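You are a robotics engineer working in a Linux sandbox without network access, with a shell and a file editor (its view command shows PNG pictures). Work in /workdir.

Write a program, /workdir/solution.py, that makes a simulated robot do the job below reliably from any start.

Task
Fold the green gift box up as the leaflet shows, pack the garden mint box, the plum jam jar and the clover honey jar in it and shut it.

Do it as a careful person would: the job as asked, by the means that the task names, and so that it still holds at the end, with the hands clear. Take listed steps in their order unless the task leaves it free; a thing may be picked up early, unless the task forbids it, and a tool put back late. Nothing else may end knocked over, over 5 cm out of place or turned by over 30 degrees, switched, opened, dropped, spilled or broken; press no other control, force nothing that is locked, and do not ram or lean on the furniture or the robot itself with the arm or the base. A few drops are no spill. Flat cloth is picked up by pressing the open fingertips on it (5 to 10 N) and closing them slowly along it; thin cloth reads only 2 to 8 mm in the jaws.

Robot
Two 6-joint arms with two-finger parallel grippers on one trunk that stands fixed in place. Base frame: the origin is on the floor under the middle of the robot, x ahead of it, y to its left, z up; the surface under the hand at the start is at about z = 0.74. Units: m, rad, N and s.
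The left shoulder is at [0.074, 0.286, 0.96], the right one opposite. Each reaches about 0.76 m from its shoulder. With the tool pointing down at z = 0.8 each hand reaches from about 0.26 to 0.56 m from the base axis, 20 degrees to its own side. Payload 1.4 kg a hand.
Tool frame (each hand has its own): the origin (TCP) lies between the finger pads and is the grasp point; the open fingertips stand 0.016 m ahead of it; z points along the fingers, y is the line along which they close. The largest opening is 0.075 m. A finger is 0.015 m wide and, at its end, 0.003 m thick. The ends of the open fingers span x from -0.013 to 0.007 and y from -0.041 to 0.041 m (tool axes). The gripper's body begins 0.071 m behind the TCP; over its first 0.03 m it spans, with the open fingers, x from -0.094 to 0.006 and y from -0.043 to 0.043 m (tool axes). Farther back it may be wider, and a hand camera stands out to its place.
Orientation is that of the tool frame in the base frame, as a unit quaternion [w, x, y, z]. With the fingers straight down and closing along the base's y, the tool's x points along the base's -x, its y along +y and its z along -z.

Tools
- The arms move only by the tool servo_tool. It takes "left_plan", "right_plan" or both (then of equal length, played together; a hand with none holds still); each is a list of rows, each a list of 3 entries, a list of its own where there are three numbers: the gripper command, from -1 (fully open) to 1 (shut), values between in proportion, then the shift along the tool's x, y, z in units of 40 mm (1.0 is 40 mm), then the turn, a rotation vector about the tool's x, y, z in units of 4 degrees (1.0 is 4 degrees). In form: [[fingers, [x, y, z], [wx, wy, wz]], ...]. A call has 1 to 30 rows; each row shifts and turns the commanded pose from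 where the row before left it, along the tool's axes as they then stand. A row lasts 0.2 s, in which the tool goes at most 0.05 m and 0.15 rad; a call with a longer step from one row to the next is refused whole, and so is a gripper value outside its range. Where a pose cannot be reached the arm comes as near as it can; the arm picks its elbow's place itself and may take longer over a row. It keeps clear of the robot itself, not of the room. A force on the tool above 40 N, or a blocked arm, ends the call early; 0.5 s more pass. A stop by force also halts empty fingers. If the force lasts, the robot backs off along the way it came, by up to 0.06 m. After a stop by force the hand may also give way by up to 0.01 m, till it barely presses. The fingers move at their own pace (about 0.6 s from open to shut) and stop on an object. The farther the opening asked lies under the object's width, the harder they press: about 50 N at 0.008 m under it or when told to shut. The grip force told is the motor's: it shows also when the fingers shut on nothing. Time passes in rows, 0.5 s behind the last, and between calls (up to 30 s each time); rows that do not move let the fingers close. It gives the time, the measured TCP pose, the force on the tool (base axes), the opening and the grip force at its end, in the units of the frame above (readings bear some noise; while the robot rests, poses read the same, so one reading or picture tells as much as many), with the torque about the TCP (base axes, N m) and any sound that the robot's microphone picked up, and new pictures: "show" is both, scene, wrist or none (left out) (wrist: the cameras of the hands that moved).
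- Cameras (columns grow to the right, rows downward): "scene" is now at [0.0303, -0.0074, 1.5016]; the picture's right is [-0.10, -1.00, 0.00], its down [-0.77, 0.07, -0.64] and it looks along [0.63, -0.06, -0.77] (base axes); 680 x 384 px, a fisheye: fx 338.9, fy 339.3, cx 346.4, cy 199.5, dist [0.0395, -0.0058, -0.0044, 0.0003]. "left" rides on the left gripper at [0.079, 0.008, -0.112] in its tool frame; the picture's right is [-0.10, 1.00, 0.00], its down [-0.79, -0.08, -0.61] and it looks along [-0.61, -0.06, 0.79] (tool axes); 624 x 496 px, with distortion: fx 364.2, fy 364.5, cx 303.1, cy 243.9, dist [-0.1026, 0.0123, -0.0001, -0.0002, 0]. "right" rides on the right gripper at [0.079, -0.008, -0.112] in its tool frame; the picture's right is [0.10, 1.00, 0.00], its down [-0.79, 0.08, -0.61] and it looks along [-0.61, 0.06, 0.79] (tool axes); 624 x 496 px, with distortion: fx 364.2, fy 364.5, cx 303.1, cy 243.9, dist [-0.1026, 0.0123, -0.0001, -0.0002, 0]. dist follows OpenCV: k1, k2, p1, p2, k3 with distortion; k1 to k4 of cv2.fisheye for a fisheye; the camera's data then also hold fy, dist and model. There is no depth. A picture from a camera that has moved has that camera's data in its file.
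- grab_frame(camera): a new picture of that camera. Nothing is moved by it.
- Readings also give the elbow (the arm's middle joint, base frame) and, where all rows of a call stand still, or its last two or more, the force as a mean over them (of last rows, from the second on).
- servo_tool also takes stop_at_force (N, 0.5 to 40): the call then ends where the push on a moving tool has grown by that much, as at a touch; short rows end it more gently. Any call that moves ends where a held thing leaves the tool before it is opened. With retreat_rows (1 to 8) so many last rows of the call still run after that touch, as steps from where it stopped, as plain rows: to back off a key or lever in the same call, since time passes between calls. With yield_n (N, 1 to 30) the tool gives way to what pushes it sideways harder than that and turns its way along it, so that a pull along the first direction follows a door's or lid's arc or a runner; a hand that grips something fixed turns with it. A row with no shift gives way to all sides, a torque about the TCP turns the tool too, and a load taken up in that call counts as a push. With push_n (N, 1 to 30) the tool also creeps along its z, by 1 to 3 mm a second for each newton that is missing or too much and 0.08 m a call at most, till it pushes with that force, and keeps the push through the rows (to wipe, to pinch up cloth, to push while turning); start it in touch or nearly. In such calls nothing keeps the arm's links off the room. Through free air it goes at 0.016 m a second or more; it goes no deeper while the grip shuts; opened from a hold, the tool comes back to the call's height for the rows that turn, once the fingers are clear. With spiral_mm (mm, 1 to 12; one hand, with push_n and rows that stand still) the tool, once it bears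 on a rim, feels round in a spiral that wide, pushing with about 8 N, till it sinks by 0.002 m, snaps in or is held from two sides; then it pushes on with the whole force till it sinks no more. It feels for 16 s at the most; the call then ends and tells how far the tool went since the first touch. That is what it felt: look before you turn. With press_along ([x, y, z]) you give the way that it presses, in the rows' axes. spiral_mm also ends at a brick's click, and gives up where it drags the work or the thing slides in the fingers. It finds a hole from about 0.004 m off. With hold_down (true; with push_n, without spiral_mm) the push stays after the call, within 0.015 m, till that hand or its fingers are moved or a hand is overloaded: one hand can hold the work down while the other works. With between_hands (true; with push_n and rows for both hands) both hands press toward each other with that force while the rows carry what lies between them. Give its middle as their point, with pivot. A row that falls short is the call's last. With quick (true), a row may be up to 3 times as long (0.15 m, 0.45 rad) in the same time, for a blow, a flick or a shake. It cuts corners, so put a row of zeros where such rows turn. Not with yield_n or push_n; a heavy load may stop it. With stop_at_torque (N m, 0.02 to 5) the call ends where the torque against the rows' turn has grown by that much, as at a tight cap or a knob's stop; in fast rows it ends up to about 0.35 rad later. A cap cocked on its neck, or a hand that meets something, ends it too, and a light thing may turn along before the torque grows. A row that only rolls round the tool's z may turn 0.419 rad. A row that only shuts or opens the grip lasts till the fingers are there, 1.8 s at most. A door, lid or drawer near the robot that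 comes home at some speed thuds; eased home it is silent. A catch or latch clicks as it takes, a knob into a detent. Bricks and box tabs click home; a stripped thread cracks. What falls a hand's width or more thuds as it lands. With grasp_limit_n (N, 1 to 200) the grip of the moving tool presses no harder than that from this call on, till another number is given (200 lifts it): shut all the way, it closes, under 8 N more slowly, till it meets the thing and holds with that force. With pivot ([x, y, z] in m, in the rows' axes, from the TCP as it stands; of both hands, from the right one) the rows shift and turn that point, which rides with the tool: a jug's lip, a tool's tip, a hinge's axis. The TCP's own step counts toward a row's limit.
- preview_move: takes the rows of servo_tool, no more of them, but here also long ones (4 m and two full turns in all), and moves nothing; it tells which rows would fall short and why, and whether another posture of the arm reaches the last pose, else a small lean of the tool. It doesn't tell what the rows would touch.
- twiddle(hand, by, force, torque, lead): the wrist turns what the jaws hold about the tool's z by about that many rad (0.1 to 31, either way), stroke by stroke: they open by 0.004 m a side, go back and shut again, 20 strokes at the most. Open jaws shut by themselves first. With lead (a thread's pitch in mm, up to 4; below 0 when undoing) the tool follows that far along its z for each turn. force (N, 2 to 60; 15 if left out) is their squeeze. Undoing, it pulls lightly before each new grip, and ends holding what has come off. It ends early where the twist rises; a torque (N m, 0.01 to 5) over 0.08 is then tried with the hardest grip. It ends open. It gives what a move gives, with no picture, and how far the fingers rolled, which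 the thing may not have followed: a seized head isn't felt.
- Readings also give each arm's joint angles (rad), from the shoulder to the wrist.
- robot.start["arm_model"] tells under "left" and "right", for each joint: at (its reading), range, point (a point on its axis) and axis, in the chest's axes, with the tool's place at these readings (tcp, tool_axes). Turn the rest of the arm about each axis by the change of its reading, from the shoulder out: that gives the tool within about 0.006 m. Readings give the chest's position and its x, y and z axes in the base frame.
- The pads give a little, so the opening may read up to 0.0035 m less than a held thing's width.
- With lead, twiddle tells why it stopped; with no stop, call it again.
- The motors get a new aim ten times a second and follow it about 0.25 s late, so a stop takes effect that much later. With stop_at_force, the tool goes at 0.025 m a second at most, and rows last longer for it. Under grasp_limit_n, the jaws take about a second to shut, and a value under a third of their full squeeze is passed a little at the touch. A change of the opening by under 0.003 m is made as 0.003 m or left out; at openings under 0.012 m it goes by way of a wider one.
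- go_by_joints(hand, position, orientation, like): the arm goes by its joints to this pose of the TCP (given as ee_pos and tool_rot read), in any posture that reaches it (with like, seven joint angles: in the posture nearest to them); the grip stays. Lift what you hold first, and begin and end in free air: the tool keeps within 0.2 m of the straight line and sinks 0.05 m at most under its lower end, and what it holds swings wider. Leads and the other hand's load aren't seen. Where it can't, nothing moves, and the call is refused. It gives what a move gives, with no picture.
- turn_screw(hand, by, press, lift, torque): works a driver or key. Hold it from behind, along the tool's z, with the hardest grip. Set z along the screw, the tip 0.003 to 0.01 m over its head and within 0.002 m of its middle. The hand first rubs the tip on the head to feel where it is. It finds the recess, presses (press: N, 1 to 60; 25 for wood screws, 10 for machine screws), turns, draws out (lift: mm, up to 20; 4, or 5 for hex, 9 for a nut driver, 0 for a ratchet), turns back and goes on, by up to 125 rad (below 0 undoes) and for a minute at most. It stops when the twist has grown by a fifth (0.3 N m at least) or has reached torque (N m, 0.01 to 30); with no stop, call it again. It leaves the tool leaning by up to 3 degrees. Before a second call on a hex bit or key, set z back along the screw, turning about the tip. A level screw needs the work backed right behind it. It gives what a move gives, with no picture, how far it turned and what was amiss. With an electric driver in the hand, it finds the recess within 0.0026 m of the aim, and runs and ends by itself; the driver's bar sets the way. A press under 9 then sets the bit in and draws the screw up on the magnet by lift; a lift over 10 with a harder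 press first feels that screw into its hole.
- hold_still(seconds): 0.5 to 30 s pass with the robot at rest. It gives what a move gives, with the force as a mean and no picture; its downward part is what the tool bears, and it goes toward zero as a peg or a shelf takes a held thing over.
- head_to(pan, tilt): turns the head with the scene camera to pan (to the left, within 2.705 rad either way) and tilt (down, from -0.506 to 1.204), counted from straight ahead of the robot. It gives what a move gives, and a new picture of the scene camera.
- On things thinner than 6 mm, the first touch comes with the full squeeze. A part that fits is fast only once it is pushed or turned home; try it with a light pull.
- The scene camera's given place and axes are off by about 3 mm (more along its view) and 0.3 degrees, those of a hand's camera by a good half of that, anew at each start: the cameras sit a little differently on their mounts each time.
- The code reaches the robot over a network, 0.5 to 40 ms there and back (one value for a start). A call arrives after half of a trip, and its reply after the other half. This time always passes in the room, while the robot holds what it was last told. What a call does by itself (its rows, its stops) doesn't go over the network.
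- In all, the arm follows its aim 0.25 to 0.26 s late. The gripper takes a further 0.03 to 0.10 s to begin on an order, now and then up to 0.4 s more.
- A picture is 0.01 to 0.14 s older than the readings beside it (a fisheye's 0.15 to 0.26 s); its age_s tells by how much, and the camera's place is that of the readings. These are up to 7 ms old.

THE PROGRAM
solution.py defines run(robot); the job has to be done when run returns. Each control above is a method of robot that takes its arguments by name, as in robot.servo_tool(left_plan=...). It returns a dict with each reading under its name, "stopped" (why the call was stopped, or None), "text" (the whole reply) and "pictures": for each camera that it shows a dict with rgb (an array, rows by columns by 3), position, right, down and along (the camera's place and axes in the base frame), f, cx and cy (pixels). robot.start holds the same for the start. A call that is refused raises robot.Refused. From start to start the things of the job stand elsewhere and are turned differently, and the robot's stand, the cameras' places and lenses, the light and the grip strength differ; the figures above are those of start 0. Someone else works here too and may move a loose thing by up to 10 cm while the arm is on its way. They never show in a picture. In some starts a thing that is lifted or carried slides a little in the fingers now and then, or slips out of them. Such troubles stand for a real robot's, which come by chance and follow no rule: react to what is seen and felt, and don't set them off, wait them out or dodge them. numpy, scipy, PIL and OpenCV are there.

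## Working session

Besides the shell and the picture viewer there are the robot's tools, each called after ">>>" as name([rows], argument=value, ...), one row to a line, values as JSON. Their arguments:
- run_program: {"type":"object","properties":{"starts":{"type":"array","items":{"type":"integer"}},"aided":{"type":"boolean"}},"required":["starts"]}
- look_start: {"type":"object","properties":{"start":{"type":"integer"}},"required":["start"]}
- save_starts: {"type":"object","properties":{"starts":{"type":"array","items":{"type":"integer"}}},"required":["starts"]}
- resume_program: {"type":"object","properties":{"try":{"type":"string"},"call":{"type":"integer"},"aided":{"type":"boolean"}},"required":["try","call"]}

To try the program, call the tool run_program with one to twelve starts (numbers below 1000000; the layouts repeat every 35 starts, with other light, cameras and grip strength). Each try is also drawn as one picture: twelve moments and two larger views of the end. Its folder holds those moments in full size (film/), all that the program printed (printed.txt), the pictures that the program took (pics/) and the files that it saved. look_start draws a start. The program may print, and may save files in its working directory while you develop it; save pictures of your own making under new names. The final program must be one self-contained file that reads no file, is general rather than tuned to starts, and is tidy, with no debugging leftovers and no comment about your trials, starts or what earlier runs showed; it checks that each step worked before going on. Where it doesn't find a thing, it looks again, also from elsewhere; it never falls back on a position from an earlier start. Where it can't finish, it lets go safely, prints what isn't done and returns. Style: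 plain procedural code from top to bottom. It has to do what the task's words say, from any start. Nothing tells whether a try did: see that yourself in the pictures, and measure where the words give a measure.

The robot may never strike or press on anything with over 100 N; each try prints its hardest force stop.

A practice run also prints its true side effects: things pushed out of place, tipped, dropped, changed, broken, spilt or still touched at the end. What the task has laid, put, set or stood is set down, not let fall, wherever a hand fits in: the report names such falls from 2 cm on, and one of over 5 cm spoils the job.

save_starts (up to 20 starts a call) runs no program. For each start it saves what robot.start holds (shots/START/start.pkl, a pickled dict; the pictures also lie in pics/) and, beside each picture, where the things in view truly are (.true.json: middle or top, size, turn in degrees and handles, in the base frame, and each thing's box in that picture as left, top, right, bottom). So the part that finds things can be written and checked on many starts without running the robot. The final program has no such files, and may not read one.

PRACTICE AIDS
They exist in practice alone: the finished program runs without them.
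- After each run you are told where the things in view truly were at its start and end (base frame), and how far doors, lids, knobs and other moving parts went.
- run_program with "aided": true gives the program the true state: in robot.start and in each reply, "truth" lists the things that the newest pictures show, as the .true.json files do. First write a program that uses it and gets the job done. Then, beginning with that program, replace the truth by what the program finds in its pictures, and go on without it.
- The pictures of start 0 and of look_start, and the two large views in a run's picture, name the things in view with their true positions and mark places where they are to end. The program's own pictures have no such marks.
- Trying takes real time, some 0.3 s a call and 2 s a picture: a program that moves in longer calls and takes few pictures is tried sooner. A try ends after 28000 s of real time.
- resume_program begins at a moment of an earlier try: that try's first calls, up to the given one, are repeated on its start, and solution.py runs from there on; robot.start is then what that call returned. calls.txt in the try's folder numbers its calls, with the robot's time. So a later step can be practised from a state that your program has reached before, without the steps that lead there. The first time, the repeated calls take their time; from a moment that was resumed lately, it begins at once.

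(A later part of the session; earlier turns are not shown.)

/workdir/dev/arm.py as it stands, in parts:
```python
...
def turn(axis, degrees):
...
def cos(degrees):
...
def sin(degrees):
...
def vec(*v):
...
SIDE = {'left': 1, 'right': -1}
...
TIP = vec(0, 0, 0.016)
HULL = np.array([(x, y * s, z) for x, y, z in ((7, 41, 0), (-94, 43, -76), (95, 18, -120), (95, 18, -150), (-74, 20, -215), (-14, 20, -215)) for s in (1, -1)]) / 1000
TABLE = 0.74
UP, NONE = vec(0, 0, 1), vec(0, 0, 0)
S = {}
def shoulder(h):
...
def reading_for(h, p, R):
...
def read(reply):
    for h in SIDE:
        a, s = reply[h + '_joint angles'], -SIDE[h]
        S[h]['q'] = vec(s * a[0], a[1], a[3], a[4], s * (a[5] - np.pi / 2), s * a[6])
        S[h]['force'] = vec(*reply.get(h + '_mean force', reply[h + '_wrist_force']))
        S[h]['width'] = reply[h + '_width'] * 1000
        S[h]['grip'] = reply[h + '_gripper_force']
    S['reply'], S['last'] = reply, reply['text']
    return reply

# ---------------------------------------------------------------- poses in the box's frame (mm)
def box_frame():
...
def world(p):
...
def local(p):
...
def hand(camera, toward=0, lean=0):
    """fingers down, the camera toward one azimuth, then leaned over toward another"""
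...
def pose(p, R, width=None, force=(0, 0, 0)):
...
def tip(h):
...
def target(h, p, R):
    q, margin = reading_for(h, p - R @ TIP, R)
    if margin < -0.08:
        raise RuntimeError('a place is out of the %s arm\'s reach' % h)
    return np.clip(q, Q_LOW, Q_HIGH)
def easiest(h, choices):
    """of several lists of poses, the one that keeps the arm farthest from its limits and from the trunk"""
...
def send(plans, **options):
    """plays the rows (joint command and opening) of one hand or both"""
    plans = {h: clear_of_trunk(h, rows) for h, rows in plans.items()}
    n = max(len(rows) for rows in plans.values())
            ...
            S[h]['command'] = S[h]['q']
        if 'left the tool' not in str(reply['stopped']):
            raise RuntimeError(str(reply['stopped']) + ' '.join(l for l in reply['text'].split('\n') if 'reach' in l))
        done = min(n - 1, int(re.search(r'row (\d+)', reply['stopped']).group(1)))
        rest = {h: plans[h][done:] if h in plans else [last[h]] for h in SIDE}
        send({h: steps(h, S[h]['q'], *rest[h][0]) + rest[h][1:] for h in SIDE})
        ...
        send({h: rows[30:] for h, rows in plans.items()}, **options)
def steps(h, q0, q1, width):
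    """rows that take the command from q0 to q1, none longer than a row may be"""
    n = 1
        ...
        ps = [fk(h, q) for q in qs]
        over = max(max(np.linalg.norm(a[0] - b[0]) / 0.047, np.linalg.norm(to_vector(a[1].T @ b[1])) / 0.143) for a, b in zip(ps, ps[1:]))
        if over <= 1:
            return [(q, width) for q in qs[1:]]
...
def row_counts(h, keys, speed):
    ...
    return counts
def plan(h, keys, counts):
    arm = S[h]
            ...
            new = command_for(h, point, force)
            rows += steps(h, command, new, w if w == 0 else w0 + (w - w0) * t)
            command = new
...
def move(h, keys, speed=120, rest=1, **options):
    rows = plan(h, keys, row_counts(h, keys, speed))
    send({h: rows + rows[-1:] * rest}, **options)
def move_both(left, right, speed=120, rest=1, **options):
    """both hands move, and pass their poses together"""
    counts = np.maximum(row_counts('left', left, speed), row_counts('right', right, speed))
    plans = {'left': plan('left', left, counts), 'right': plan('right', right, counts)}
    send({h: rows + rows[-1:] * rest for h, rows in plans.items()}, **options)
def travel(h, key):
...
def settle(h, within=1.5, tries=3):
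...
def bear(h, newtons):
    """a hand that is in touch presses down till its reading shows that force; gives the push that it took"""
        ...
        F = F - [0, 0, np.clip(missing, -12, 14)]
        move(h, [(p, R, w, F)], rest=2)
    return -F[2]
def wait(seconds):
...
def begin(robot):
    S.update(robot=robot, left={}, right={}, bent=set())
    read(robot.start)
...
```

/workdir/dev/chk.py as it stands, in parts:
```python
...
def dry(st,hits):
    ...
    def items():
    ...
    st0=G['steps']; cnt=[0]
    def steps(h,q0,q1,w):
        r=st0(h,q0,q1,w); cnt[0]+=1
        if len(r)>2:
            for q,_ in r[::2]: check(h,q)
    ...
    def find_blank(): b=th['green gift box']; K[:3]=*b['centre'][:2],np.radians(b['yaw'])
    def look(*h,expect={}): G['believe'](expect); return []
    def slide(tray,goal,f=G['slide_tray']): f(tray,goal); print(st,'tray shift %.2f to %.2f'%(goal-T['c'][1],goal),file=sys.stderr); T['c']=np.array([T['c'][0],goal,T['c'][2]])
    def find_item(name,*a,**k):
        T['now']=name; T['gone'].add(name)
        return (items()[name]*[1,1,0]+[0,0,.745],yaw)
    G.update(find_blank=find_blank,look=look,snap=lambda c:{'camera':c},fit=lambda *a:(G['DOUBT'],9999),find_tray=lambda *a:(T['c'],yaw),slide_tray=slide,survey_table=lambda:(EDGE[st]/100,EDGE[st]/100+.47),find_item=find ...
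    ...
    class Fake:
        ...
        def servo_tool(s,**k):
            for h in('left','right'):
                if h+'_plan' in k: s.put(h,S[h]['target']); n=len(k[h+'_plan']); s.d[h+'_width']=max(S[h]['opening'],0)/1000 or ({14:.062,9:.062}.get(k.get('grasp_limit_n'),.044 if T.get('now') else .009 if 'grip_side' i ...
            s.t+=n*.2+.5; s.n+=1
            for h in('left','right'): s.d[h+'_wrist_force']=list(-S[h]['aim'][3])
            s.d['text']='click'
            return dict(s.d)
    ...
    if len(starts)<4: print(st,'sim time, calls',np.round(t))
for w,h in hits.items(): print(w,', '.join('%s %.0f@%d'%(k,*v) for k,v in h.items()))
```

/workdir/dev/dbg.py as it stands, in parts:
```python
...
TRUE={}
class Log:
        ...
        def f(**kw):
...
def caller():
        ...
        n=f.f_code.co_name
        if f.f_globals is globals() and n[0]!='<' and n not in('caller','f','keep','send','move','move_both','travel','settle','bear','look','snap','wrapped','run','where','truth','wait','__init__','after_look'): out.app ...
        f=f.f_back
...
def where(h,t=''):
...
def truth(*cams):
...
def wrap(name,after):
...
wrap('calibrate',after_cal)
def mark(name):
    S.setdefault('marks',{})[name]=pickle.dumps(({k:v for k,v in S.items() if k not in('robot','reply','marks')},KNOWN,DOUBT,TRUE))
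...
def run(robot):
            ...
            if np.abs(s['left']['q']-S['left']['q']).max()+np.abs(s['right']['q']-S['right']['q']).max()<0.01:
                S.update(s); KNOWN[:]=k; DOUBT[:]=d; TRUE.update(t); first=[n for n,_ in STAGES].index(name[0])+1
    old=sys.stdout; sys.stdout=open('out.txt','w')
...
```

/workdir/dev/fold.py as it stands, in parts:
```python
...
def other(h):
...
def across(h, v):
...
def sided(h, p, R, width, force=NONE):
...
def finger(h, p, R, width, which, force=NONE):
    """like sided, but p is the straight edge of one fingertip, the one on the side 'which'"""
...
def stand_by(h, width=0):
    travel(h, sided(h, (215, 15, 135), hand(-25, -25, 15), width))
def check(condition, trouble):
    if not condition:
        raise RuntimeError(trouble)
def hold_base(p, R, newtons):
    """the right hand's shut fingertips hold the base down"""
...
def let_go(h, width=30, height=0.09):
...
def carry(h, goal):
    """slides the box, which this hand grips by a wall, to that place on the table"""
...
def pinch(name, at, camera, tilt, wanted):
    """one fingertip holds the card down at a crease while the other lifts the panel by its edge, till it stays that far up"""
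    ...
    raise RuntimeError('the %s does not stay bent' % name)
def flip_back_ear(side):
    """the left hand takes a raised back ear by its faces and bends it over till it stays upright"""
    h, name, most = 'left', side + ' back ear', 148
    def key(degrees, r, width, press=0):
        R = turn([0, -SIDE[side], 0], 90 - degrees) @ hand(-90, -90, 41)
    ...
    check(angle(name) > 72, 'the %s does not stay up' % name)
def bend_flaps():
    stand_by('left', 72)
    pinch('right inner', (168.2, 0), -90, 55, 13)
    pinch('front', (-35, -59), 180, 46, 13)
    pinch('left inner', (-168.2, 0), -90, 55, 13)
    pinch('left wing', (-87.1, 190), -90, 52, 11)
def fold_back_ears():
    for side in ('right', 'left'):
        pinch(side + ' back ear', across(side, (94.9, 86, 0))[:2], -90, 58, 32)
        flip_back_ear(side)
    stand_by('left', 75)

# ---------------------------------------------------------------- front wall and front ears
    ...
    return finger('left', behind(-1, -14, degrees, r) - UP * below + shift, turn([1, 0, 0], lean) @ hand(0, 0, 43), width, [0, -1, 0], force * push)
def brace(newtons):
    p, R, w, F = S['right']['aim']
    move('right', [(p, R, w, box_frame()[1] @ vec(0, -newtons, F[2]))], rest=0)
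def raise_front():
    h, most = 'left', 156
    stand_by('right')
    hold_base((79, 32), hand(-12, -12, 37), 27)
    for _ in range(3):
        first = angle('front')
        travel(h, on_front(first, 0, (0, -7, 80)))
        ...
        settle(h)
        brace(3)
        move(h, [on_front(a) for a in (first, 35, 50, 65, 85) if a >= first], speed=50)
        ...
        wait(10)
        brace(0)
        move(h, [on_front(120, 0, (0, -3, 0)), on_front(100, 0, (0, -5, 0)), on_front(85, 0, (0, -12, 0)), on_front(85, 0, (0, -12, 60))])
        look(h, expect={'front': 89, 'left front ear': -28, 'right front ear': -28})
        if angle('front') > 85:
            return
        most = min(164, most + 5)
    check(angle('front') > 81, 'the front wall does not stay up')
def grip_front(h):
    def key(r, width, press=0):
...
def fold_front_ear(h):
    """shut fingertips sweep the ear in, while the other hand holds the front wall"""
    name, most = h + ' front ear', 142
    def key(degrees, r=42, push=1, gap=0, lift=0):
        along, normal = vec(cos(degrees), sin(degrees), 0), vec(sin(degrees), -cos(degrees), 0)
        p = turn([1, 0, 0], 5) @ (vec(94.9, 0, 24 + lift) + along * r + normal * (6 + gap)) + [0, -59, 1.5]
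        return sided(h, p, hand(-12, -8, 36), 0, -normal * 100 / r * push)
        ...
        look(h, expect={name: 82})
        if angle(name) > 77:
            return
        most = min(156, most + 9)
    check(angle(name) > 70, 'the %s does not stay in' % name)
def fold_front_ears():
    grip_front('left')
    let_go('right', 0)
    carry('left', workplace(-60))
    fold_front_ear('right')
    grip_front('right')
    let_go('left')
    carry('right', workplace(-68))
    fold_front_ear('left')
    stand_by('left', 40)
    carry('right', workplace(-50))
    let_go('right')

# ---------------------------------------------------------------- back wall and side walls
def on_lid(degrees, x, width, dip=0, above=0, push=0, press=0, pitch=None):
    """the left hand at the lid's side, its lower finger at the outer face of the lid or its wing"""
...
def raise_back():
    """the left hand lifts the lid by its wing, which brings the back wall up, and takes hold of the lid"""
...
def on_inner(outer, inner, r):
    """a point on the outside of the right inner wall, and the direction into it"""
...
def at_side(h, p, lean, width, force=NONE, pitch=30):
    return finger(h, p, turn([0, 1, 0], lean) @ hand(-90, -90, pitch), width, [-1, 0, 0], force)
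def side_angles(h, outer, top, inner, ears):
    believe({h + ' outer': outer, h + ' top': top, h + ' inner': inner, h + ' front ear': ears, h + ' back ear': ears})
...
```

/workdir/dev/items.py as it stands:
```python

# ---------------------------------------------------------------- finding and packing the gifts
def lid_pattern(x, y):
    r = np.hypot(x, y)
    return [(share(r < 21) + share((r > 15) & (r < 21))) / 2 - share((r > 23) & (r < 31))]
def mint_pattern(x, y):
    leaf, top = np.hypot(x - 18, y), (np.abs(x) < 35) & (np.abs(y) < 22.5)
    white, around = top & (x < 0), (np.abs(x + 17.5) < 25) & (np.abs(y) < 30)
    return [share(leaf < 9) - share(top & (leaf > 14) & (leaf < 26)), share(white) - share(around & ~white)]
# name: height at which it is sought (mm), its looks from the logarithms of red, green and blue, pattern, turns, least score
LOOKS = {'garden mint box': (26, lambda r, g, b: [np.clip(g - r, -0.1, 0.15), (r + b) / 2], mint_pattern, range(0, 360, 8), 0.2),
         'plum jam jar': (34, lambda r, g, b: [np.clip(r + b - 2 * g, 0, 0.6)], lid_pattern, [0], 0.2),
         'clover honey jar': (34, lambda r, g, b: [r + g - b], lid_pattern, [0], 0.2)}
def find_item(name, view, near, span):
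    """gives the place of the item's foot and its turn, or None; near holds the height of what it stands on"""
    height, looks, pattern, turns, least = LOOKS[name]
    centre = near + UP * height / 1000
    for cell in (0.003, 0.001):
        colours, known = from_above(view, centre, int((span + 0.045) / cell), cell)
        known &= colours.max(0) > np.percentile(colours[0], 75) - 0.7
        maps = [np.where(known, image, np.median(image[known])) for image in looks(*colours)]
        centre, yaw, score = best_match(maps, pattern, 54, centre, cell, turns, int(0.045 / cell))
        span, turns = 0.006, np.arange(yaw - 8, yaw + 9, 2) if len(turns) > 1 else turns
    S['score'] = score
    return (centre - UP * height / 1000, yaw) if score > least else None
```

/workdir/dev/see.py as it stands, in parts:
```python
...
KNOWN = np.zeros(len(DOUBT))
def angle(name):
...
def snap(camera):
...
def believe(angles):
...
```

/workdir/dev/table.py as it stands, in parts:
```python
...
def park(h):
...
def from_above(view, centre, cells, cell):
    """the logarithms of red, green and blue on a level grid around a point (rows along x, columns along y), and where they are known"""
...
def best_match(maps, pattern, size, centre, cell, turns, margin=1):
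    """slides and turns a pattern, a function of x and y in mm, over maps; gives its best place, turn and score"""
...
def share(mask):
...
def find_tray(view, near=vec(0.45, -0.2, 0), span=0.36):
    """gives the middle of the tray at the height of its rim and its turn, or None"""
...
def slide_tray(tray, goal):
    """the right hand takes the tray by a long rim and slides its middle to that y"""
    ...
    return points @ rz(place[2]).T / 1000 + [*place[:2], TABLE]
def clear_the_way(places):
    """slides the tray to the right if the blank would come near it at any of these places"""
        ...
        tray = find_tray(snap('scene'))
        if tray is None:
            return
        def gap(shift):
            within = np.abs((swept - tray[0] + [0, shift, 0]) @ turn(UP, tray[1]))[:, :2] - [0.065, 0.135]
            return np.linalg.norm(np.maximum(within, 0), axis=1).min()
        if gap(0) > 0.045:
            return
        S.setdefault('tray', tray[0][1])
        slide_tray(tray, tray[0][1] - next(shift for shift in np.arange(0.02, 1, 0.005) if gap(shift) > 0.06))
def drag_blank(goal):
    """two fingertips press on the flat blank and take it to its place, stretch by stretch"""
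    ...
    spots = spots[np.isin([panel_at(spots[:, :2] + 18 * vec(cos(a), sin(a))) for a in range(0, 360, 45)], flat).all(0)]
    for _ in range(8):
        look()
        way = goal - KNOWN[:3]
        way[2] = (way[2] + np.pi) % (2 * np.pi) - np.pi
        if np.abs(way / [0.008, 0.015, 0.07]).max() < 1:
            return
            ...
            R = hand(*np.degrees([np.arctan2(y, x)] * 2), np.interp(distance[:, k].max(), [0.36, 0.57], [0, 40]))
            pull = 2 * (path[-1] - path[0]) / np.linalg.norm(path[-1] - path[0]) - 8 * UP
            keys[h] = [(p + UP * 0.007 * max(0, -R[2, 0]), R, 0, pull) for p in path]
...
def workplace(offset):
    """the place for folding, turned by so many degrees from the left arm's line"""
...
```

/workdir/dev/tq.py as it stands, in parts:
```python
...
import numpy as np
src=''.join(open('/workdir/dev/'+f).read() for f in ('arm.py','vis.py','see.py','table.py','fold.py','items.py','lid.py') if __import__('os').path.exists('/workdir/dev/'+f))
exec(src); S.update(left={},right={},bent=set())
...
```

```bash
cd /workdir/dev; mkdir -p old/v4; cp arm.py see.py table.py fold.py items.py dbg.py old/v4/; python3 - <<'E'
def sub(f,*pairs):
    s=open(f).read()
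    for a,b in pairs:
        assert s.count(a)==1,(f,a,s.count(a))
        s=s.replace(a,b)
    open(f,'w').write(s)
sub('arm.py',
("""    S['reply'], S['last'] = reply, reply['text']
    return reply
""","""    S['clicks'] += sum(line.count('click') for line in reply['text'].split('\\n') if line.startswith('heard'))
    return reply
def check(condition, trouble):
    if not condition:
        raise RuntimeError(trouble)
"""),
("""    if margin < -0.08:
        raise RuntimeError('a place is out of the %s arm\\'s reach' % h)
""","""    check(margin > -0.08, "a place is out of the %s arm's reach" % h)
"""),
("""        if 'left the tool' not in str(reply['stopped']):
            raise RuntimeError(str(reply['stopped']) + ' '.join(l for l in reply['text'].split('\\n') if 'reach' in l))
""","""        check('left the tool' in str(reply['stopped']), 'a move was cut short')
"""),
("def steps(h, q0, q1, width):","def steps(h, q0, q1, width, pace=1):"),
("for a, b in zip(ps, ps[1:]))\n        if over <= 1:","for a, b in zip(ps, ps[1:])) / pace\n        if over <= 1:"),
("def plan(h, keys, counts):","def plan(h, keys, counts, speed):"),
("rows += steps(h, command, new, w if w == 0 else w0 + (w - w0) * t)","rows += steps(h, command, new, w if w == 0 else w0 + (w - w0) * t, 1 if speed > 30 else 0.3)"),
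("rows = plan(h, keys, row_counts(h, keys, speed))","rows = plan(h, keys, row_counts(h, keys, speed), speed)"),
("{'left': plan('left', left, counts), 'right': plan('right', right, counts)}","{'left': plan('left', left, counts, speed), 'right': plan('right', right, counts, speed)}"),
("move(h, [(p, R, w, F)], rest=2)\n    return -F[2]","move(h, [(p, R, w, F)], speed=30, rest=2)\n    return -F[2]"),
("bent=set())","bent=set(), clicks=0)"),
)
sub('table.py',
("    for _ in range(8):\n        look()\n        way = goal","    for tries in range(9):\n        look()\n        way = goal"),
("np.abs(way / [0.008, 0.015, 0.07]).max() < 1:","np.abs(way / [0.008, 0.015, 0.07]).max() < max(1, tries / 3):"),
("pull = 2 * (path","pull = 4 * (path"),
("""def clear_the_way(places):""","""def tray_gap(tray, shift, points):
    \"\"\"how near these points come to the tray when it is shifted that far to the left\"\"\"
    within = np.abs((points - tray[0] - [0, shift, 0]) @ turn(UP, tray[1]))[:, :2] - [0.065, 0.135]
    return np.linalg.norm(np.maximum(within, 0), axis=1).min()
def clear_the_way(places):"""),
("""        if tray is None:
            return
        def gap(shift):
            within = np.abs((swept - tray[0] + [0, shift, 0]) @ turn(UP, tray[1]))[:, :2] - [0.065, 0.135]
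            return np.linalg.norm(np.maximum(within, 0), axis=1).min()
        if gap(0) > 0.045:
            return
""","""        if tray is None or tray_gap(tray, 0, swept) > 0.045:
            return
"""),
("if gap(shift) > 0.06))\n","""if tray_gap(tray, -shift, swept) > 0.06))
def put_tray_back():
    \"\"\"slides the tray back to where it stood, as far as the box leaves room\"\"\"
    box = world(np.mgrid[-100:101:20, -60:61:20, 0:1].reshape(3, -1).T)
    for _ in range(3):
        tray = find_tray(snap('scene'))
        check(tray, 'the tray is not to be seen')
        way = S['tray'] - tray[0][1]
        shift = next((shift for shift in np.arange(0, way, 0.004) if tray_gap(tray, shift, box) < 0.02), way)
        if abs(shift) < 0.015:
            break
        slide_tray(tray, tray[0][1] + shift)
    check(abs(way) < 0.05, 'the tray is not back at its place')
"""),
)
s=open('fold.py').read()
a=s.index("def check(condition"); b=s.index("def hold_base")
s=s[:a]+'''def withdraw(h):
    """eases off, lets go, and backs the hand out along its fingers"""
    p, R = tip(h)
    S[h].update(aim=(p, R, S[h]['opening'], NONE), target=S[h]['q'], contact=NONE)
    move(h, [(p, R, None, NONE)], rest=2)
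    width = min(75, S[h]['width'] + 20) if S[h]['width'] > 1 else 0
    move(h, [(p, R, width, NONE)], rest=3, grasp_limit_n=200)
    back = p - R[:, 2] * 0.06
    for place in (p + UP * 0.005 - R[:, 2] * 0.03, back, back + UP * np.clip(TABLE + 0.14 - back[2], 0, 0.1)):
        if reading_for(h, place - R @ TIP, R)[1] > 0 and np.min(place[0] + HULL @ R[0]) > 0.19:
            move(h, [(place, R, width, NONE)], speed=70)
    stand_by(h, 40)
def persist(step, *arguments, hands=SIDE, then={}):
    """does a step; after a mishap these hands back off, the creases are measured near the angles 'then', and the step is begun anew"""
    for tries_left in (2, 1, 0):
        try:
            return step(*arguments)
        except RuntimeError as trouble:
            if not tries_left:
                raise
            print('Trying again, as', trouble)
            for h in SIDE:
                if h not in hands:
                    move(h, [S[h]['aim']])
            for h in hands:
                withdraw(h)
            look(*hands, expect=then)
'''+s[b:]
open('fold.py','w').write(s)
sub('fold.py',
("""def bend_flaps():
    stand_by('left', 72)
    pinch('right inner', (168.2, 0), -90, 55, 13)
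    pinch('front', (-35, -59), 180, 46, 13)
    pinch('left inner', (-168.2, 0), -90, 55, 13)
    pinch('left wing', (-87.1, 190), -90, 52, 11)
def fold_back_ears():
    for side in ('right', 'left'):
        pinch(side + ' back ear', across(side, (94.9, 86, 0))[:2], -90, 58, 32)
        flip_back_ear(side)
    stand_by('left', 75)
""","""def bend_flaps():
    stand_by('left', 72)
    for name, at, tilt, wanted in (('right inner', (168.2, 0), 55, 13), ('left inner', (-168.2, 0), 55, 13), ('left wing', (-87.1, 190), 52, 11)):
        persist(pinch, name, at, -90, tilt, wanted, hands=['left'], then={name: 20})
def fold_back_ears():
    for side in ('right', 'left'):
        persist(fold_back_ear, side, hands=['left'], then={side + ' back ear': 70})
    stand_by('left', 75)
"""),
('''def flip_back_ear(side):
    """the left hand takes a raised back ear by its faces and bends it over till it stays upright"""
    h, name, most = 'left', side + ' back ear', 148
''','''def fold_back_ear(side):
    """the left hand raises a back ear, takes it by its faces and bends it over till it stays upright"""
    h, name, most = 'left', side + ' back ear', 148
    pinch(name, across(side, (94.9, 86, 0))[:2], -90, 58, 32)
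'''),
("""def brace(newtons):
    p, R, w, F = S['right']['aim']
    move('right', [(p, R, w, box_frame()[1] @ vec(0, -newtons, F[2]))], rest=0)
""","""def brace(x, y):
    \"\"\"the holding right hand adds this push along the table\"\"\"
    p, R, w, F = S['right']['aim']
    move('right', [(p, R, w, box_frame()[1] @ vec(x, y, F[2]))], rest=0)
"""),
("""    h, most = 'left', 156
    stand_by('right')
""","""    h, most = 'left', 156
    pinch('front', (-35, -59), 180, 50, 29)
    stand_by('left', 75)
    stand_by('right')
"""),
("brace(3)","brace(0, -3)"),("brace(0)\n","brace(0, 0)\n"),
("""        if angle('front') > 85:
            return
        most = min(164, most + 5)
    check(angle('front') > 81, 'the front wall does not stay up')
""","""        if not 72 < angle('front') < 85:
            break
        most = min(164, most + 5)
    check(angle('front') > 81, 'the front wall does not stay up')
    let_go('right', 0)
    stand_by('right')
"""),
("""    name, most = h + ' front ear', 142
""","""    name, most = h + ' front ear', 142
    grip_front(other(h))
    carry(other(h), workplace(-60 if h == 'right' else -68))
"""),
("""        if angle(name) > 77:
            return
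        most = min(156, most + 9)
    check(angle(name) > 70, 'the %s does not stay in' % name)
def fold_front_ears():
    grip_front('left')
    let_go('right', 0)
    carry('left', workplace(-60))
    fold_front_ear('right')
    grip_front('right')
    let_go('left')
    carry('right', workplace(-68))
    fold_front_ear('left')
    stand_by('left', 40)
    carry('right', workplace(-50))
    let_go('right')
""","""        if angle(name) > 77:
            break
        most = min(156, most + 9)
    check(angle(name) > 70, 'the %s does not stay in' % name)
    stand_by(h, 40)
    if h == 'left':
        carry('right', workplace(-50))
    let_go(other(h))
    stand_by(other(h))
def fold_front():
    persist(raise_front, then={'front': 60})
def fold_front_ears():
    for h in ('right', 'left'):
        persist(fold_front_ear, h, then={h + ' front ear': 60})
"""),
)
s=open('fold.py').read()
a=s.index("def side_angles")
s=s[:a]+'''def side_angles(h, outer, top, inner):
    return {h + ' outer': outer, h + ' top': top, h + ' inner': inner}
def roll_side(h):
    """one stroke raises the outer wall and rolls the inner wall over the ears"""
    def push(outer, inner, lean, width, pitch, gap=0):
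        p, n = on_inner(outer, inner, 43)
        return at_side(h, p - (3 + gap) * n, lean, width, NONE if gap else 3.3 * n if outer < 90 else (-1, 0, -3.3), pitch)
    outer, inner = angle(h + ' outer'), angle(h + ' top') + angle(h + ' inner')
    stations = [(30, 70, 32, 20, 38), (50, 72, 32, 72, 46), (72, 76, 30, 72, 48), (90, 86, 24, 60, 48)]
    if outer < 12:
        edge = on_inner(0, inner, 60.3)[0]
        travel(h, at_side(h, edge + [14, 0, 70], 32, 0))
        look(h)
        move(h, [at_side(h, (*edge[:2] + [14, 0], 7), 32, 0)])
        settle(h)
        keys = [at_side(h, np.maximum(on_inner(o, max(i, inner), 60.3)[0] + [2, 0, -18], 7), 32, 0, (-4, 0, 0)) for o, i in ((0, 0), (1, 40), (4, 55), (14, 66))]
    else:
        first = (outer, inner, 32, np.interp(outer, (30, 50), (20, 72)), 46)
        travel(h, push(*first, gap=70))
        look(h)
        move(h, [push(*first, gap=10)])
        settle(h)
        keys, stations = [push(*first)], [(o, max(i, inner), *more) for o, i, *more in stations if o > min(outer, 89)]
    if h == 'left':
        brace(-4, 0)
    move(h, keys, speed=50)
    move(h, [push(*station) for station in stations], speed=50, grasp_limit_n=15)
    look(expect=side_angles(h, 88, 10, 80))
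    if h == 'left':
        brace(0, 0)
    else:
        move('left', [on_lid(101, 74, 0, press=4)], speed=60)
        settle('left')
        look(expect={'back': 88, 'lid': 10})
    move(h, [push(90, 110, 14, 54, 48), push(90, 130, 6, 42, 49), push(90, 150, 0, 30, 50)], speed=50, grasp_limit_n=15)
    believe({h + ' front ear': 90, h + ' back ear': 90, **side_angles(h, 90, 20, 130)})
    check(np.linalg.norm(tip(h)[0] - S[h]['aim'][0]) < 0.016, 'the %s inner wall does not go down' % h)
def latch_side(h):
    """the palm presses the double wall down while the jaws line its tabs up with the slots, till they click"""
    def clamp(width, press, z=16, rest=3, grip=200):
        move(h, [at_side(h, (95 - width / 2, 20, z), 0, width, -UP * press, 50)], speed=40, rest=rest, grasp_limit_n=grip)
    look()
    S[h]['contact'], S['clicks'] = vec(0.007, 0, -0.083), 0
    clamp(0, 0, 34, 5)
    check(5 < S[h]['width'] < 14, 'the %s wall is not between the jaws' % h)
    clamp(34, 0, 34, 1)
    clamp(34, 6)
    light = bear(h, 9)
    for _ in range(4):
        check(local(tip(h)[0])[2] < 36, 'the hand does not sit down on the %s wall' % h)
        clamp(34, light)
        hard = bear(h, 30)
        clamp(34, hard, rest=15)
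        clamp(34, light - 3, rest=1)
        clamp(0, light - 3, rest=5)
        clamp(0, hard - 6, rest=2)
        hard = bear(h, 30)
        for width, grip, rest in ((0, 12, 2), (0, 5, 12), (16, 30, 8)):
            clamp(width, hard, rest=rest, grip=grip)
        if S['clicks'] > 1:
            break
    move(h, [at_side(h, (84, 20, 28), 0, 24, pitch=50)], speed=30, rest=2, grasp_limit_n=200)
    S[h]['contact'] = NONE
    move(h, [at_side(h, (80, 0, 90), 0, 30, pitch=40)])
    check(S['clicks'], 'the %s tabs have not clicked' % h)
    believe(side_angles(h, 90, 90, 90))
    S['bent'] -= {h + ' ' + part for part in ('outer', 'top', 'inner', 'front ear', 'back ear')}
def fold_side(h):
    roll_side(h)
    latch_side(h)
def grip_side(h, y=-12, pitch=30, press=12):
    travel(h, at_side(h, (75, y - 20, 110), 0, 40, pitch=pitch))
    look(h)
    move(h, [at_side(h, (76, y, 32), 0, 38, pitch=pitch)])
    settle(h)
    move(h, [at_side(h, (95, y, 32), 0, 0, pitch=pitch)], rest=5, grasp_limit_n=30)
    check(5 < S[h]['width'] < 15, 'the %s wall is not in the hand' % h)
    move(h, [at_side(h, (95, y, 32), 0, 0, -press * UP, pitch)])
def release_side(h):
    move(h, [(*S[h]['aim'][:3], NONE)], rest=0)
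    move(h, [(*S[h]['aim'][:2], 30, NONE)], rest=2, grasp_limit_n=200)
    move(h, [pose(local(S[h]['aim'][0]) + across(h, shift), box_frame()[1].T @ S[h]['aim'][1], 30) for shift in ((0, -12, 45), (90, -25, 75))])
def release_lid():
    move('left', [(*S['left']['aim'][:2], 50, NONE)], rest=3, grasp_limit_n=200)
    degrees = angle('back')
    move('left', [on_lid(degrees + 6, 165, 50, 28 * cos(degrees), pitch=np.interp(degrees, (0, 80), (-20, 52)))])
    stand_by('left')
def fold_back_and_right():
    if np.abs((workplace(-50) - KNOWN[:3]) / [0.02, 0.03, 0.15]).max() > 1:
        grip_front('right')
        carry('right', workplace(-50))
        let_go('right')
    raise_back()
    persist(fold_side, 'right', hands=['right'], then=side_angles('right', 50, 5, 70))
    stand_by('right', 40)
    release_lid()
    look('left', expect={'back': 88, 'lid': 0, 'left wing': 8})
def fold_left():
    grip_side('right', press=20)
    carry('right', vec(0.41, 0.17, np.radians(-88)))
    if angle('left top') < 90:
        persist(fold_side, 'left', hands=['left'], then=side_angles('left', 50, 5, 70))
        stand_by('left')
    carry('right', vec(0.4, 0.12, np.radians(-82)))
    release_side('right')
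def fold_right_side():
    persist(fold_back_and_right, then={'back': 45, 'lid': 0, 'left wing': 15, **side_angles('right', 30, 5, 50)})
def fold_left_side():
    persist(fold_left, then=side_angles('left', 30, 5, 50))
'''
open('fold.py','w').write(s)
open('items.py','w').write('''
# ---------------------------------------------------------------- finding and packing the gifts
def lid_pattern(x, y):
    r = np.hypot(x, y)
    return [(share(r < 21) + share((r > 15) & (r < 21))) / 2 - share((r > 23) & (r < 31))]
def mint_pattern(x, y):
    leaf, top = np.hypot(x - 18, y + 2.5), (np.abs(x) < 35) & (np.abs(y) < 22.5)
    white, around = top & (x < 0), (np.abs(x + 17.5) < 25) & (np.abs(y) < 30)
    return [share(leaf < 9) - share(top & (leaf > 14) & (leaf < 26)), share(white) - share(around & ~white)]
# height at which it is sought (mm), its looks from the logarithms of red, green and blue, pattern, turns, least score
LOOKS = {'garden mint box': (26, lambda r, g, b: [np.clip(g - r, -0.1, 0.15), (r + b) / 2], mint_pattern, range(0, 360, 8), 0.08),
         'plum jam jar': (34, lambda r, g, b: [np.clip(r + b - 2 * g, 0, 0.6)], lid_pattern, [0], 0.13),
         'clover honey jar': (34, lambda r, g, b: [r + g - b], lid_pattern, [0], 0.1)}
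# place in the box, lean of the hand, fingertips above the foot and beyond the middle (mm), squeeze
GRASPS = {'garden mint box': ((37, 3), 36, 13, 6, 14), 'plum jam jar': ((-17, 28), 50, 26, 9, 30), 'clover honey jar': ((-43, -18), 32, 24, 5, 30)}
def find_item(name, view, near, span, packed=False):
    """gives the place of the item's foot and its turn, or None"""
    height, looks, pattern, turns, least = LOOKS[name]
    centre = vec(*near[:2], TABLE + 0.004 + height / 1000)
    for cell in (0.003, 0.001):
        cells = int((span + 0.045) / cell)
        colours, known = from_above(view, centre, cells, cell)
        known &= colours.max(0) > np.percentile(colours[0], 75) - 0.7
        card = cv2.erode(np.uint8(colours[1] - colours[0] > 0.12), np.ones([int(0.024 / cell)] * 2))
        known &= cv2.dilate(card, np.ones([int(0.03 / cell)] * 2)) == 0
        if not packed:
            known &= (np.abs(local(centre + np.mgrid[-cells:cells + 1, -cells:cells + 1, 0:1][..., 0].transpose(1, 2, 0) * cell)[..., :2]) > [104, 66]).any(2)
        if not known.any():
            return None
        maps = [np.where(known, image, np.median(image[known])) for image in looks(*colours)]
        centre, yaw, score = best_match(maps, pattern, 54, centre, cell, turns, int(0.045 / cell))
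        span, turns = 0.006, np.arange(yaw - 8, yaw + 9, 2) if len(turns) > 1 else turns
    S['score'] = score
    return (centre - UP * height / 1000, yaw) if score > least else None
def grasp_for(name, foot, yaw):
    """the fingertips' place and the hand's orientation and azimuth for taking the item"""
    _, lean, up, beyond, _ = GRASPS[name]
    home = np.degrees(np.arctan2(*(shoulder('right') - foot)[1::-1]))
    choices = []
    for azimuth in (yaw, yaw + 180) if name == 'garden mint box' else home + np.array(sorted(range(-120, 121, 15), key=abs)):
        p, R = foot + vec(-cos(azimuth) * beyond, -sin(azimuth) * beyond, up) / 1000, hand(azimuth, azimuth, lean)
        if (np.abs(local(p + HULL @ R.T)[:, :2]) > [125, 90]).any(1).all():
            choices.append([(p, R, azimuth), (p + UP * 0.06, R)])
    check(choices, 'the %s stands too near the box' % name)
    return easiest('right', choices)[0]
def look_closely(name, foot, yaw, span):
    """the right hand's camera looks for the item around that place"""
    azimuth = grasp_for(name, foot, yaw)[2]
    turns = [hand(azimuth, azimuth, lean) for lean in (10, 20, 30, 40, 50)]
    travel('right', easiest('right', [[(foot + UP * 0.034 - R[:, 2] * 0.09 + UP * 0.03 * abs(R[2, 0]), R, 75, NONE)] for R in turns])[0])
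    return find_item(name, snap('right'), foot, span)
def seek(name):
    """finds the item outside the box from the head, also turned aside, and then from near by"""
    for pan in (-0.1, -0.7, 0.3):
        park('right')
        read(S['robot'].head_to(pan=pan, tilt=1.0))
        wait(0.5)
        found = find_item(name, snap('scene'), vec(0.45, -0.18), 0.3)
        read(S['robot'].head_to(pan=0.1, tilt=1.0))
        for _ in range(3):
            before, found = found, found and look_closely(name, *found, 0.1)
            if found and np.linalg.norm(found[0] - before[0]) < 0.015:
                return found
    return None
def take_to_box(name, foot, yaw):
    h, ((x, y), lean, up, beyond, squeeze) = 'right', GRASPS[name]
    p, R, _ = grasp_for(name, foot, yaw)
    move(h, [(p + UP * 0.04, R, 70, NONE)])
    settle(h)
    move(h, [(p, R, 70, NONE)], speed=60)
    settle(h)
    check(np.linalg.norm(tip(h)[0] - p) < 0.01, 'something is in the way at the %s' % name)
    move(h, [(p, R, 0, NONE)], rest=5, grasp_limit_n=squeeze)
    size = S[h]['width']
    check(37 < size < 51, 'the %s is not in the hand' % name)
    def over(x, y, height, width=0, press=0):
        return pose((x, y + beyond, up + height), hand(-90, -90, lean), width, -UP * press)
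    S['load'] = name
    move(h, [(p + UP * 0.055, R, 0, NONE)], speed=100)
    check(S[h]['width'] > 30, 'the %s has slipped out' % name)
    move(h, [over(155, -15, 85), over(x, y - 4, 85)], speed=120)
    check(S[h]['width'] > 30, 'the %s has slipped out' % name)
    settle(h)
    move(h, [over(x, y, 17)], speed=70)
    settle(h)
    move(h, [over(x, y, 2, press=3)], speed=30, rest=2)
    move(h, [over(x, y, 3, size + 9)], rest=2, grasp_limit_n=200)
    S['load'] = None
    move(h, [over(x, y - 6, 30, size + 9), over(x, y - 18, 90, size + 9), over(170, -20, 90, size + 9)])
def pack(name):
    look()
    found = seek(name)
    if found:
        look()
        take_to_box(name, *found)
    park('right')
    found = find_item(name, look()[0], world(NONE), 0.075, packed=True)
    check(found and (np.abs(local(found[0])[:2]) < [80, 50]).all(), 'the %s is not in the box' % name)
def pack_all():
    for name in GRASPS:
        persist(pack, name, hands=['right'])
''')
open('lid.py','w').write('''
# ---------------------------------------------------------------- wings, tuck flap and lid
def on_wing(h, degrees, gap=0, push=1, d=42):
    """shut fingertips behind the lower outer corner of the upright lid's wing"""
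    along, normal = vec(cos(degrees), -sin(degrees), 0), vec(sin(degrees), cos(degrees), 0)
    toward = np.interp(degrees, (0, 40, 140), (-12, -22, -90))
    R = hand(toward, toward, np.interp(degrees, (0, 140), (42, 56)))
    return sided(h, vec(87.1, 60, 123) + along * d + normal * (5 + gap), R, 0, -normal * 3 * push)
def fold_wing(h):
    """shut fingertips sweep the wing in, while the other hand holds the opposite wall"""
    name, most = h + ' wing', 168
    stand_by(other(h), 40)
    grip_side(other(h), *((-12, 30) if h == 'left' else (-16, 46)))
    carry(other(h), vec(0.43, 0.17, -np.pi / 2))
    for _ in range(3):
        first = angle(name)
        travel(h, on_wing(h, min(first, 60), 22, 0, 100))
        look(h)
        move(h, [on_wing(h, min(first, 60), 22, 0, 80), on_wing(h, min(first, 60), 22, 0)])
        settle(h, 2.5)
        move(h, [on_wing(h, a) for a in np.linspace(first, most, 12)], speed=70)
        settle(h, 2.5, 2)
        wait(6)
        move(h, [on_wing(h, a, push=0) for a in (140, 115, 95)] + [on_wing(h, 80, 20, 0, 60), on_wing(h, 45, 20, 0, 100)])
        look(h, expect={name: 95})
        if angle(name) > 89:
            break
        most = 173
    check(angle(name) > 85, 'the %s does not stay in' % name)
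    stand_by(h)
    release_side(other(h))
    stand_by(other(h))
def fold_wings():
    for h in SIDE:
        persist(fold_wing, h, then={h + ' wing': 60})
def lid_point(x, lid, s, off=0):
    return vec(x, 60 - s * sin(lid) + off * cos(lid), 64.5 + s * cos(lid) + off * sin(lid))
def tuck_point(x, lid, tuck, d, off=0):
    a = lid + tuck
    return lid_point(x, lid, 114.4) + vec(0, off * cos(a) - d * sin(a), d * cos(a) + off * sin(a))
def on_tuck(lid, tuck, width, force=NONE, out=0, off=0):
    """the right hand with the tuck flap between its jaws"""
    return pose(tuck_point(45 + out * sin(65), lid, tuck, 24 + out * cos(65), off), turn([1, 0, 0], lid + tuck) @ hand(0, 0, 65), width, force)
def fold_tuck():
    h, lid, tuck = 'right', angle('lid'), angle('tuck')
    travel(h, pose((190, 40, 250), hand(0, 0, 50), 50))
    travel(h, on_tuck(lid, tuck, 50, out=90))
    look(h)
    move(h, [on_tuck(lid, tuck, 50)])
    settle(h)
    move(h, [on_tuck(lid, tuck, 0)], rest=5, grasp_limit_n=40)
    check(1 < S[h]['width'] < 8, 'the tuck flap is not in the hand')
    move(h, [on_tuck(lid, tuck, 0, (0, 0, -7))] + [on_tuck(-2, max(a, tuck), 0, (0, 2, -7)) for a in (15, 40, 65, 90)], speed=90)
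    wait(2)
    move(h, [on_tuck(a, 84 - 1.1 * a, 0, (0, -f, -g)) for a, f, g in ((8, 3, 7), (18, 3, 6), (28, 1, 5), (36, 0, 4))], speed=70)
    settle(h, 3)
    move(h, [on_tuck(22, 52, 0)], rest=0)
    move(h, [on_tuck(22, 52, 30, off=8)], rest=2, grasp_limit_n=200)
    move(h, [on_tuck(22, 52, 30, out=80, off=8)])
    look(h, expect={'lid': 14, 'tuck': 49})
    check(angle('tuck') > 30, 'the tuck flap does not stay bent')
def astride(lid, tuck, roll, width, push=0, draw=0, gap=0):
    """the right hand astride the lid's front crease, its front finger on the tuck flap"""
    a = lid + tuck
    force = vec(0, -cos(a), -sin(a)) * push + vec(0, -sin(a), cos(a)) * draw
    return finger('right', tuck_point(3, lid, tuck, 32, 3 + gap), turn([1, 0, 0], roll) @ hand(0, 0, 50), width, [0, -1, 0], force)
def on_top(lid, roll, width, press=0, gap=0):
    """the same hand with its rear finger on the lid"""
    return finger('right', lid_point(3, lid, 75, 3 + gap), turn([1, 0, 0], roll) @ hand(0, 0, 50), width, [0, 1, 0], -vec(0, cos(lid), sin(lid)) * press)
def backstop(gap, push=0, out=0):
    """the left hand's shut fingers behind the back wall"""
    return pose((-10 - out, 66 + gap, 36), turn([1, 0, 0], -15) @ hand(180, 180, 25), 0, (0, -push, 0))
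def shut_lid():
    """the right hand tips the lid and guides its tuck flap in behind the front wall, while the left one keeps the box from sliding"""
    h, lid, tuck = 'right', angle('lid'), angle('tuck')
    travel(h, pose(tuck_point(130, lid, tuck, 32, 50), hand(0, 0, 55), 44))
    move(h, [astride(lid, tuck, 0, 44, gap=30), astride(lid, tuck, 0, 44, gap=8)])
    settle(h)
    move(h, [astride(lid, tuck, 0, 44), astride(max(lid, 27), max(tuck, 54), 4, 44, 1), astride(max(lid, 38), max(tuck, 62), 8, 44, 2)], speed=50)
    settle(h, 2.5, 2)
    travel('left', pose((-190, 50, 90), hand(180, 180, 30), 0))
    look('left', expect={'lid': 33, 'tuck': 70})
    move('left', [backstop(14, out=150), backstop(14, out=40), backstop(8)])
    settle('left')
    move('left', [backstop(0)], speed=40)
    for lid, tuck, roll, width, push, draw, back in ((45, 75, 15, 46, 3.5, 0, 2), (50, 95, 25, 44, 6, 1, 4), (54, 112, 30, 42, 6.5, 3, 5),
                                                     (61, 117, 30, 40, 6, 5, 5.5), (71, 111, 28, 46, 4.5, 6, 4.5)):
        move_both([backstop(0, back)], [astride(lid, tuck, roll, width, push, draw)], speed=50)
        settle(h, 2.5, 2)
        truth(h)
    move_both([backstop(0, 1)], [on_top(76, 14, 54, 7)], speed=40, grasp_limit_n=200)
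    truth(h)
    move_both([backstop(0)] * 2, [on_top(83, 4, 72, 8), on_top(91, 0, 75, 12)], speed=40)
    bear(h, 15)
    truth(h)
    move('left', [backstop(12), backstop(14, out=150), pose((-190, 50, 110), hand(180, 180, 30), 0)])
    wait(8)
    move(h, [on_top(90, 0, 75, 0, 5), on_top(90, 0, 75, 0, 90)])
    stand_by(h, 40)
    look(*SIDE, expect={'lid': 90, 'tuck': 88})
    check(angle('lid') > 86 and angle('tuck') > 78, 'the lid is not shut')
def close_lid():
    persist(fold_tuck, hands=['right'], then={'lid': 14, 'tuck': 40})
    shut_lid()
def tidy_up():
    for h in SIDE:
        park(h)
    if 'tray' in S:
        persist(put_tray_back, hands=['right'])
''')
open('stages.py','w').write("STAGES=[('lay',lay_out),('flaps',bend_flaps),('ears',fold_back_ears),('front',fold_front),('fears',fold_front_ears),('right',fold_right_side),('left',fold_left_side),('pack',pack_all),('wings',fold_wings),('lid',close_lid),('tidy',tidy_up)]\n")
sub('dbg.py',("def mark(name):","""def after_item(r,name,view,near,span,packed=False):
    t=TRUE.get(name,{}); c=t.get('centre',[0,0,0])
    print('item #%d'%S['robot'].n,name[:5],view['camera'][0],'%.2f'%S.get('score',0),r and ('err',((r[0]-c)[:2]*1000).round(),round((r[1]-t.get('yaw',0)+180)%360-180) if 'mint' in name else ''),'true',local(c).round() if packed else c,t.get('tilt'))
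wrap('find_item',after_item)
def mark(name):"""),
("'after_look')","'after_look','check')"),
("S.update(s); KNOWN","S.update(s); S.setdefault('clicks',0); KNOWN"))
s=open('chk.py').read()
s=s.replace("""    def find_item(name,*a,**k):
        T['now']=name; T['gone'].add(name)
""","""    def find_item(name,*a,packed=False):
        T['now']=name; T['gone'].add(name)
        if packed: T['now']=None; return G['world']((0,0,0)),0
""").replace("return []","return [{'camera':'scene'}]").replace("def steps(h,q0,q1,w):\n        r=st0(h,q0,q1,w)","def steps(h,q0,q1,w,*a):\n        r=st0(h,q0,q1,w,*a)").replace("s.d['text']='click'","s.d['text']='heard: click, click'").replace(".009 if 'grip_side' in [f.name for f in traceback.extract_stack()]",".009 if {'grip_side','latch_side'}&{f.name for f in traceback.extract_stack()}")
open('chk.py','w').write(s)
s=open('tq.py').read().replace("bent=set())","bent=set(),clicks=0)"); open('tq.py','w').write(s)
E
./mk tidy; python3 chk.py 5 f; tail -12 out.txt | cut -c1-200
```

```text
g>", line 766, in persist
  File "<string>", line 1225, in pack
  File "<string>", line 1205, in take_to_box
  File "<string>", line 105, in check
RuntimeError: the garden mint box is not in the hand

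5 sim time, calls [529. 267.]
slide_tray:21<clear_the_way:8 r.f-/clove 6@5
bear:8<slide_tray:22 r.f-/clove 6@5
slide_tray:23<clear_the_way:8 r.f-/clove 6@5
slide_tray:25<clear_the_way:8 r.f-/clove 0@5, r.f+/clove 0@5, r.f+/plum  2@5, r.f-/plum  0@5
slide_tray:27<clear_the_way:8 r.f+/clove 0@5, r.f+/plum  2@5, r.f-/clove 0@5, r.f-/plum  0@5
fold_back_ear:14<persist:4 l.plate/table 8@5, l.plate/base 7@5
pinch:24<raise_front:2 l.motor/left back ear 4@5
pinch:25<raise_front:2 l.motor/left back ear 6@5
bear:8<hold_base:7 r.plate/table -33@5, r.plate/right outer 0@5, r.plate/right top 0@5, r.plate/right inner 0@5, r.cam/table -14@5, r.plate/right front ear 5@5, r.wrist/right inner 0@5, r.wrist/table -4@5, r.wrist/right top 1@5, r.plate/base 0@5, r.wrist/right outer 1@5, r.plate/front 0@5, r.wrist/front 0@5, r.cam/right outer 1@5, r.cam/right top 0@5, r.cam/right inner 0@5, r.wrist/base 9@5
grip_wing:12<raise_back:6 l.plate/table 3@5
roll_side:29<fold_side:1 l.plate/left wing 10@5
roll_side:32<fold_side:1 r.plate/right inner 10@5, l.plate/left inner 10@5
clamp:1<latch_side:9 r.plate/right top 1@5, r.plate/right inner 2@5, r.plate/right front ear 8@5, r.plate/right outer 5@5, l.plate/left top 1@5, l.plate/left front ear 8@5, l.plate/left outer 5@5, l.plate/left inner 2@5
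bear:8<latch_side:10 r.plate/right front ear 8@5, r.plate/right outer 5@5, r.plate/right top 1@5, r.plate/right inner 2@5, l.plate/left front ear 8@5, l.plate/left outer 5@5, l.plate/left top 1@5, l.plate/left inner 2@5
clamp:1<latch_side:13 r.plate/right front ear 8@5, r.plate/right outer 5@5, r.plate/right top 1@5, r.plate/right inner 2@5, l.plate/left front ear 8@5, l.plate/left outer 5@5, l.plate/left top 1@5, l.plate/left inner 2@5
bear:8<latch_side:14 r.plate/right front ear 8@5, r.plate/right outer 5@5, r.plate/right top 1@5, r.plate/right inner 2@5, l.plate/left front ear 8@5, l.plate/left outer 5@5, l.plate/left top 1@5, l.plate/left inner 2@5
clamp:1<latch_side:15 r.plate/right front ear 8@5, r.plate/right outer 5@5, r.plate/right top 1@5, r.plate/right inner 2@5, l.plate/left front ear 8@5, l.plate/left outer 5@5, l.plate/left top 1@5, l.plate/left inner 2@5
clamp:1<latch_side:16 r.plate/right front ear 8@5, r.plate/right outer 5@5, r.plate/right top 1@5, r.plate/right inner 2@5, l.plate/left front ear 8@5, l.plate/left outer 5@5, l.plate/left top 1@5, l.plate/left inner 2@5
clamp:1<latch_side:17 r.plate/right front ear 8@5, r.plate/right outer 5@5, r.plate/right top 1@5, r.plate/right inner 2@5, l.plate/left front ear 8@5, l.plate/left outer 5@5, l.plate/left top 1@5, l.plate/left inner 2@5
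clamp:1<latch_side:18 r.plate/right front ear 8@5, r.plate/right outer 5@5, r.plate/right top 1@5, r.plate/right inner 2@5, l.plate/left front ear 8@5, l.plate/left outer 5@5, l.plate/left top 1@5, l.plate/left inner 2@5
bear:8<latch_side:19 r.plate/right front ear 8@5, r.plate/right outer 5@5, r.plate/right top 1@5, r.plate/right inner 2@5, l.plate/left front ear 8@5, l.plate/left outer 5@5, l.plate/left top 1@5, l.plate/left inner 2@5
clamp:1<latch_side:21 r.plate/right front ear 8@5, r.plate/right outer 5@5, r.plate/right top 1@5, r.plate/right inner 2@5, l.plate/left front ear 8@5, l.plate/left outer 5@5, l.plate/left top 1@5, l.plate/left inner 2@5
latch_side:24<fold_side:2 r.plate/table -28@5, r.plate/base 7@5, r.plate/front 0@5, r.plate/right front ear 0@5, r.plate/right outer 0@5, r.plate/right inner 0@5, r.wrist/table 6@5, r.wrist/right outer 0@5, r.cam/table -36@5, r.cam/BODY 184@5, r.plate/right top 2@5, r.wrist/front 3@5, r.wrist/right front ear 2@5, r.wrist/right top 6@5, r.wrist/right inner 8@5, l.plate/left outer 9@5, l.plate/left top 3@5, l.plate/left inner 3@5
travel:6<stand_by:1 r.f+/tuck 0@5, r.plate/tuck 0@5
carry:10<fold_left:2 r.plate/lid 0@5, r.plate/tuck 9@5, r.plate/right wing 0@5, r.motor/tuck 1@5
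carry:12<fold_left:2 r.plate/lid 0@5, r.plate/right wing 0@5, r.motor/tuck 1@5
take_to_box:5<pack:5 r.f-/clove 5@5
   m #370 take_to_box:5  r [344.7 -89.3  18. ] err [-0.  0.  0.] F [0. 0. 0.] w 70.0 0.0
   m #370 take_to_box:6 settled r [344.7 -89.3  18. ] err [-0.  0.  0.] F [0. 0. 0.] w 70.0 0.0
! #371 take_to_box:8 heard: click, click
   m #371 take_to_box:8  r [344.7 -89.3  18. ] err [-0.  0.  0.] F [0. 0. 0.] w 62.0 0.0
Traceback (most recent call last):
  File "<string>", line 1425, in run
  File "<string>", line 1231, in pack_all
  File "<string>", line 766, in persist
  File "<string>", line 1225, in pack
  File "<string>", line 1205, in take_to_box
  File "<string>", line 105, in check
RuntimeError: the garden mint box is not in the hand5 tray shift -0.05 to -0.28
```

```bash
cd /workdir/dev; python3 - <<'E'
s=open('chk.py').read()
s=s.replace("if len(r)>2:","if len(r)>2 and sys._getframe(1).f_code.co_name=='travel':")
s=s.replace("or ({14:.062,9:.062}.get(k.get('grasp_limit_n'),.044 if T.get('now') else","or (.044 if T.get('now') else {14:.062,9:.062}.get(k.get('grasp_limit_n'),")
s=s.replace("for w,h in hits.items(): print(","for w,h in hits.items():\n  if not any(x in w for x in('latch_side','slide_tray:2','carry:1')): print(")
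open('chk.py','w').write(s)
E
python3 chk.py 5 f; tail -3 out.txt | cut -c1-200
```

```text
e "<string>", line 221, in move
  File "<string>", line 204, in plan
  File "<string>", line 127, in target
  File "<string>", line 105, in check
RuntimeError: a place is out of the right arm's reach

5 sim time, calls [634. 314.]
fold_back_ear:14<persist:4 l.plate/table 8@5, l.plate/base 7@5
pinch:24<raise_front:2 l.motor/left back ear 4@5
pinch:25<raise_front:2 l.motor/left back ear 6@5
grip_wing:12<raise_back:6 l.plate/table 3@5
roll_side:29<fold_side:1 l.plate/left wing 10@5
roll_side:32<fold_side:1 r.plate/right inner 10@5, l.plate/left inner 10@5
travel:6<stand_by:1 r.f+/tuck 0@5, r.plate/tuck 0@5
take_to_box:5<pack:5 r.f-/clove 5@5
fold_wing:12<persist:4 hands 14@5
travel:6<shut_lid:3 r.f-/tuck 9@5, r.f+/right wing 6@5, r.f-/lid 8@5
shut_lid:4<close_lid:2 r.far 31@5
  File "<string>", line 127, in target
  File "<string>", line 105, in check
RuntimeError: a place is out of the right arm's reach5 tray shift -0.05 to -0.28
```

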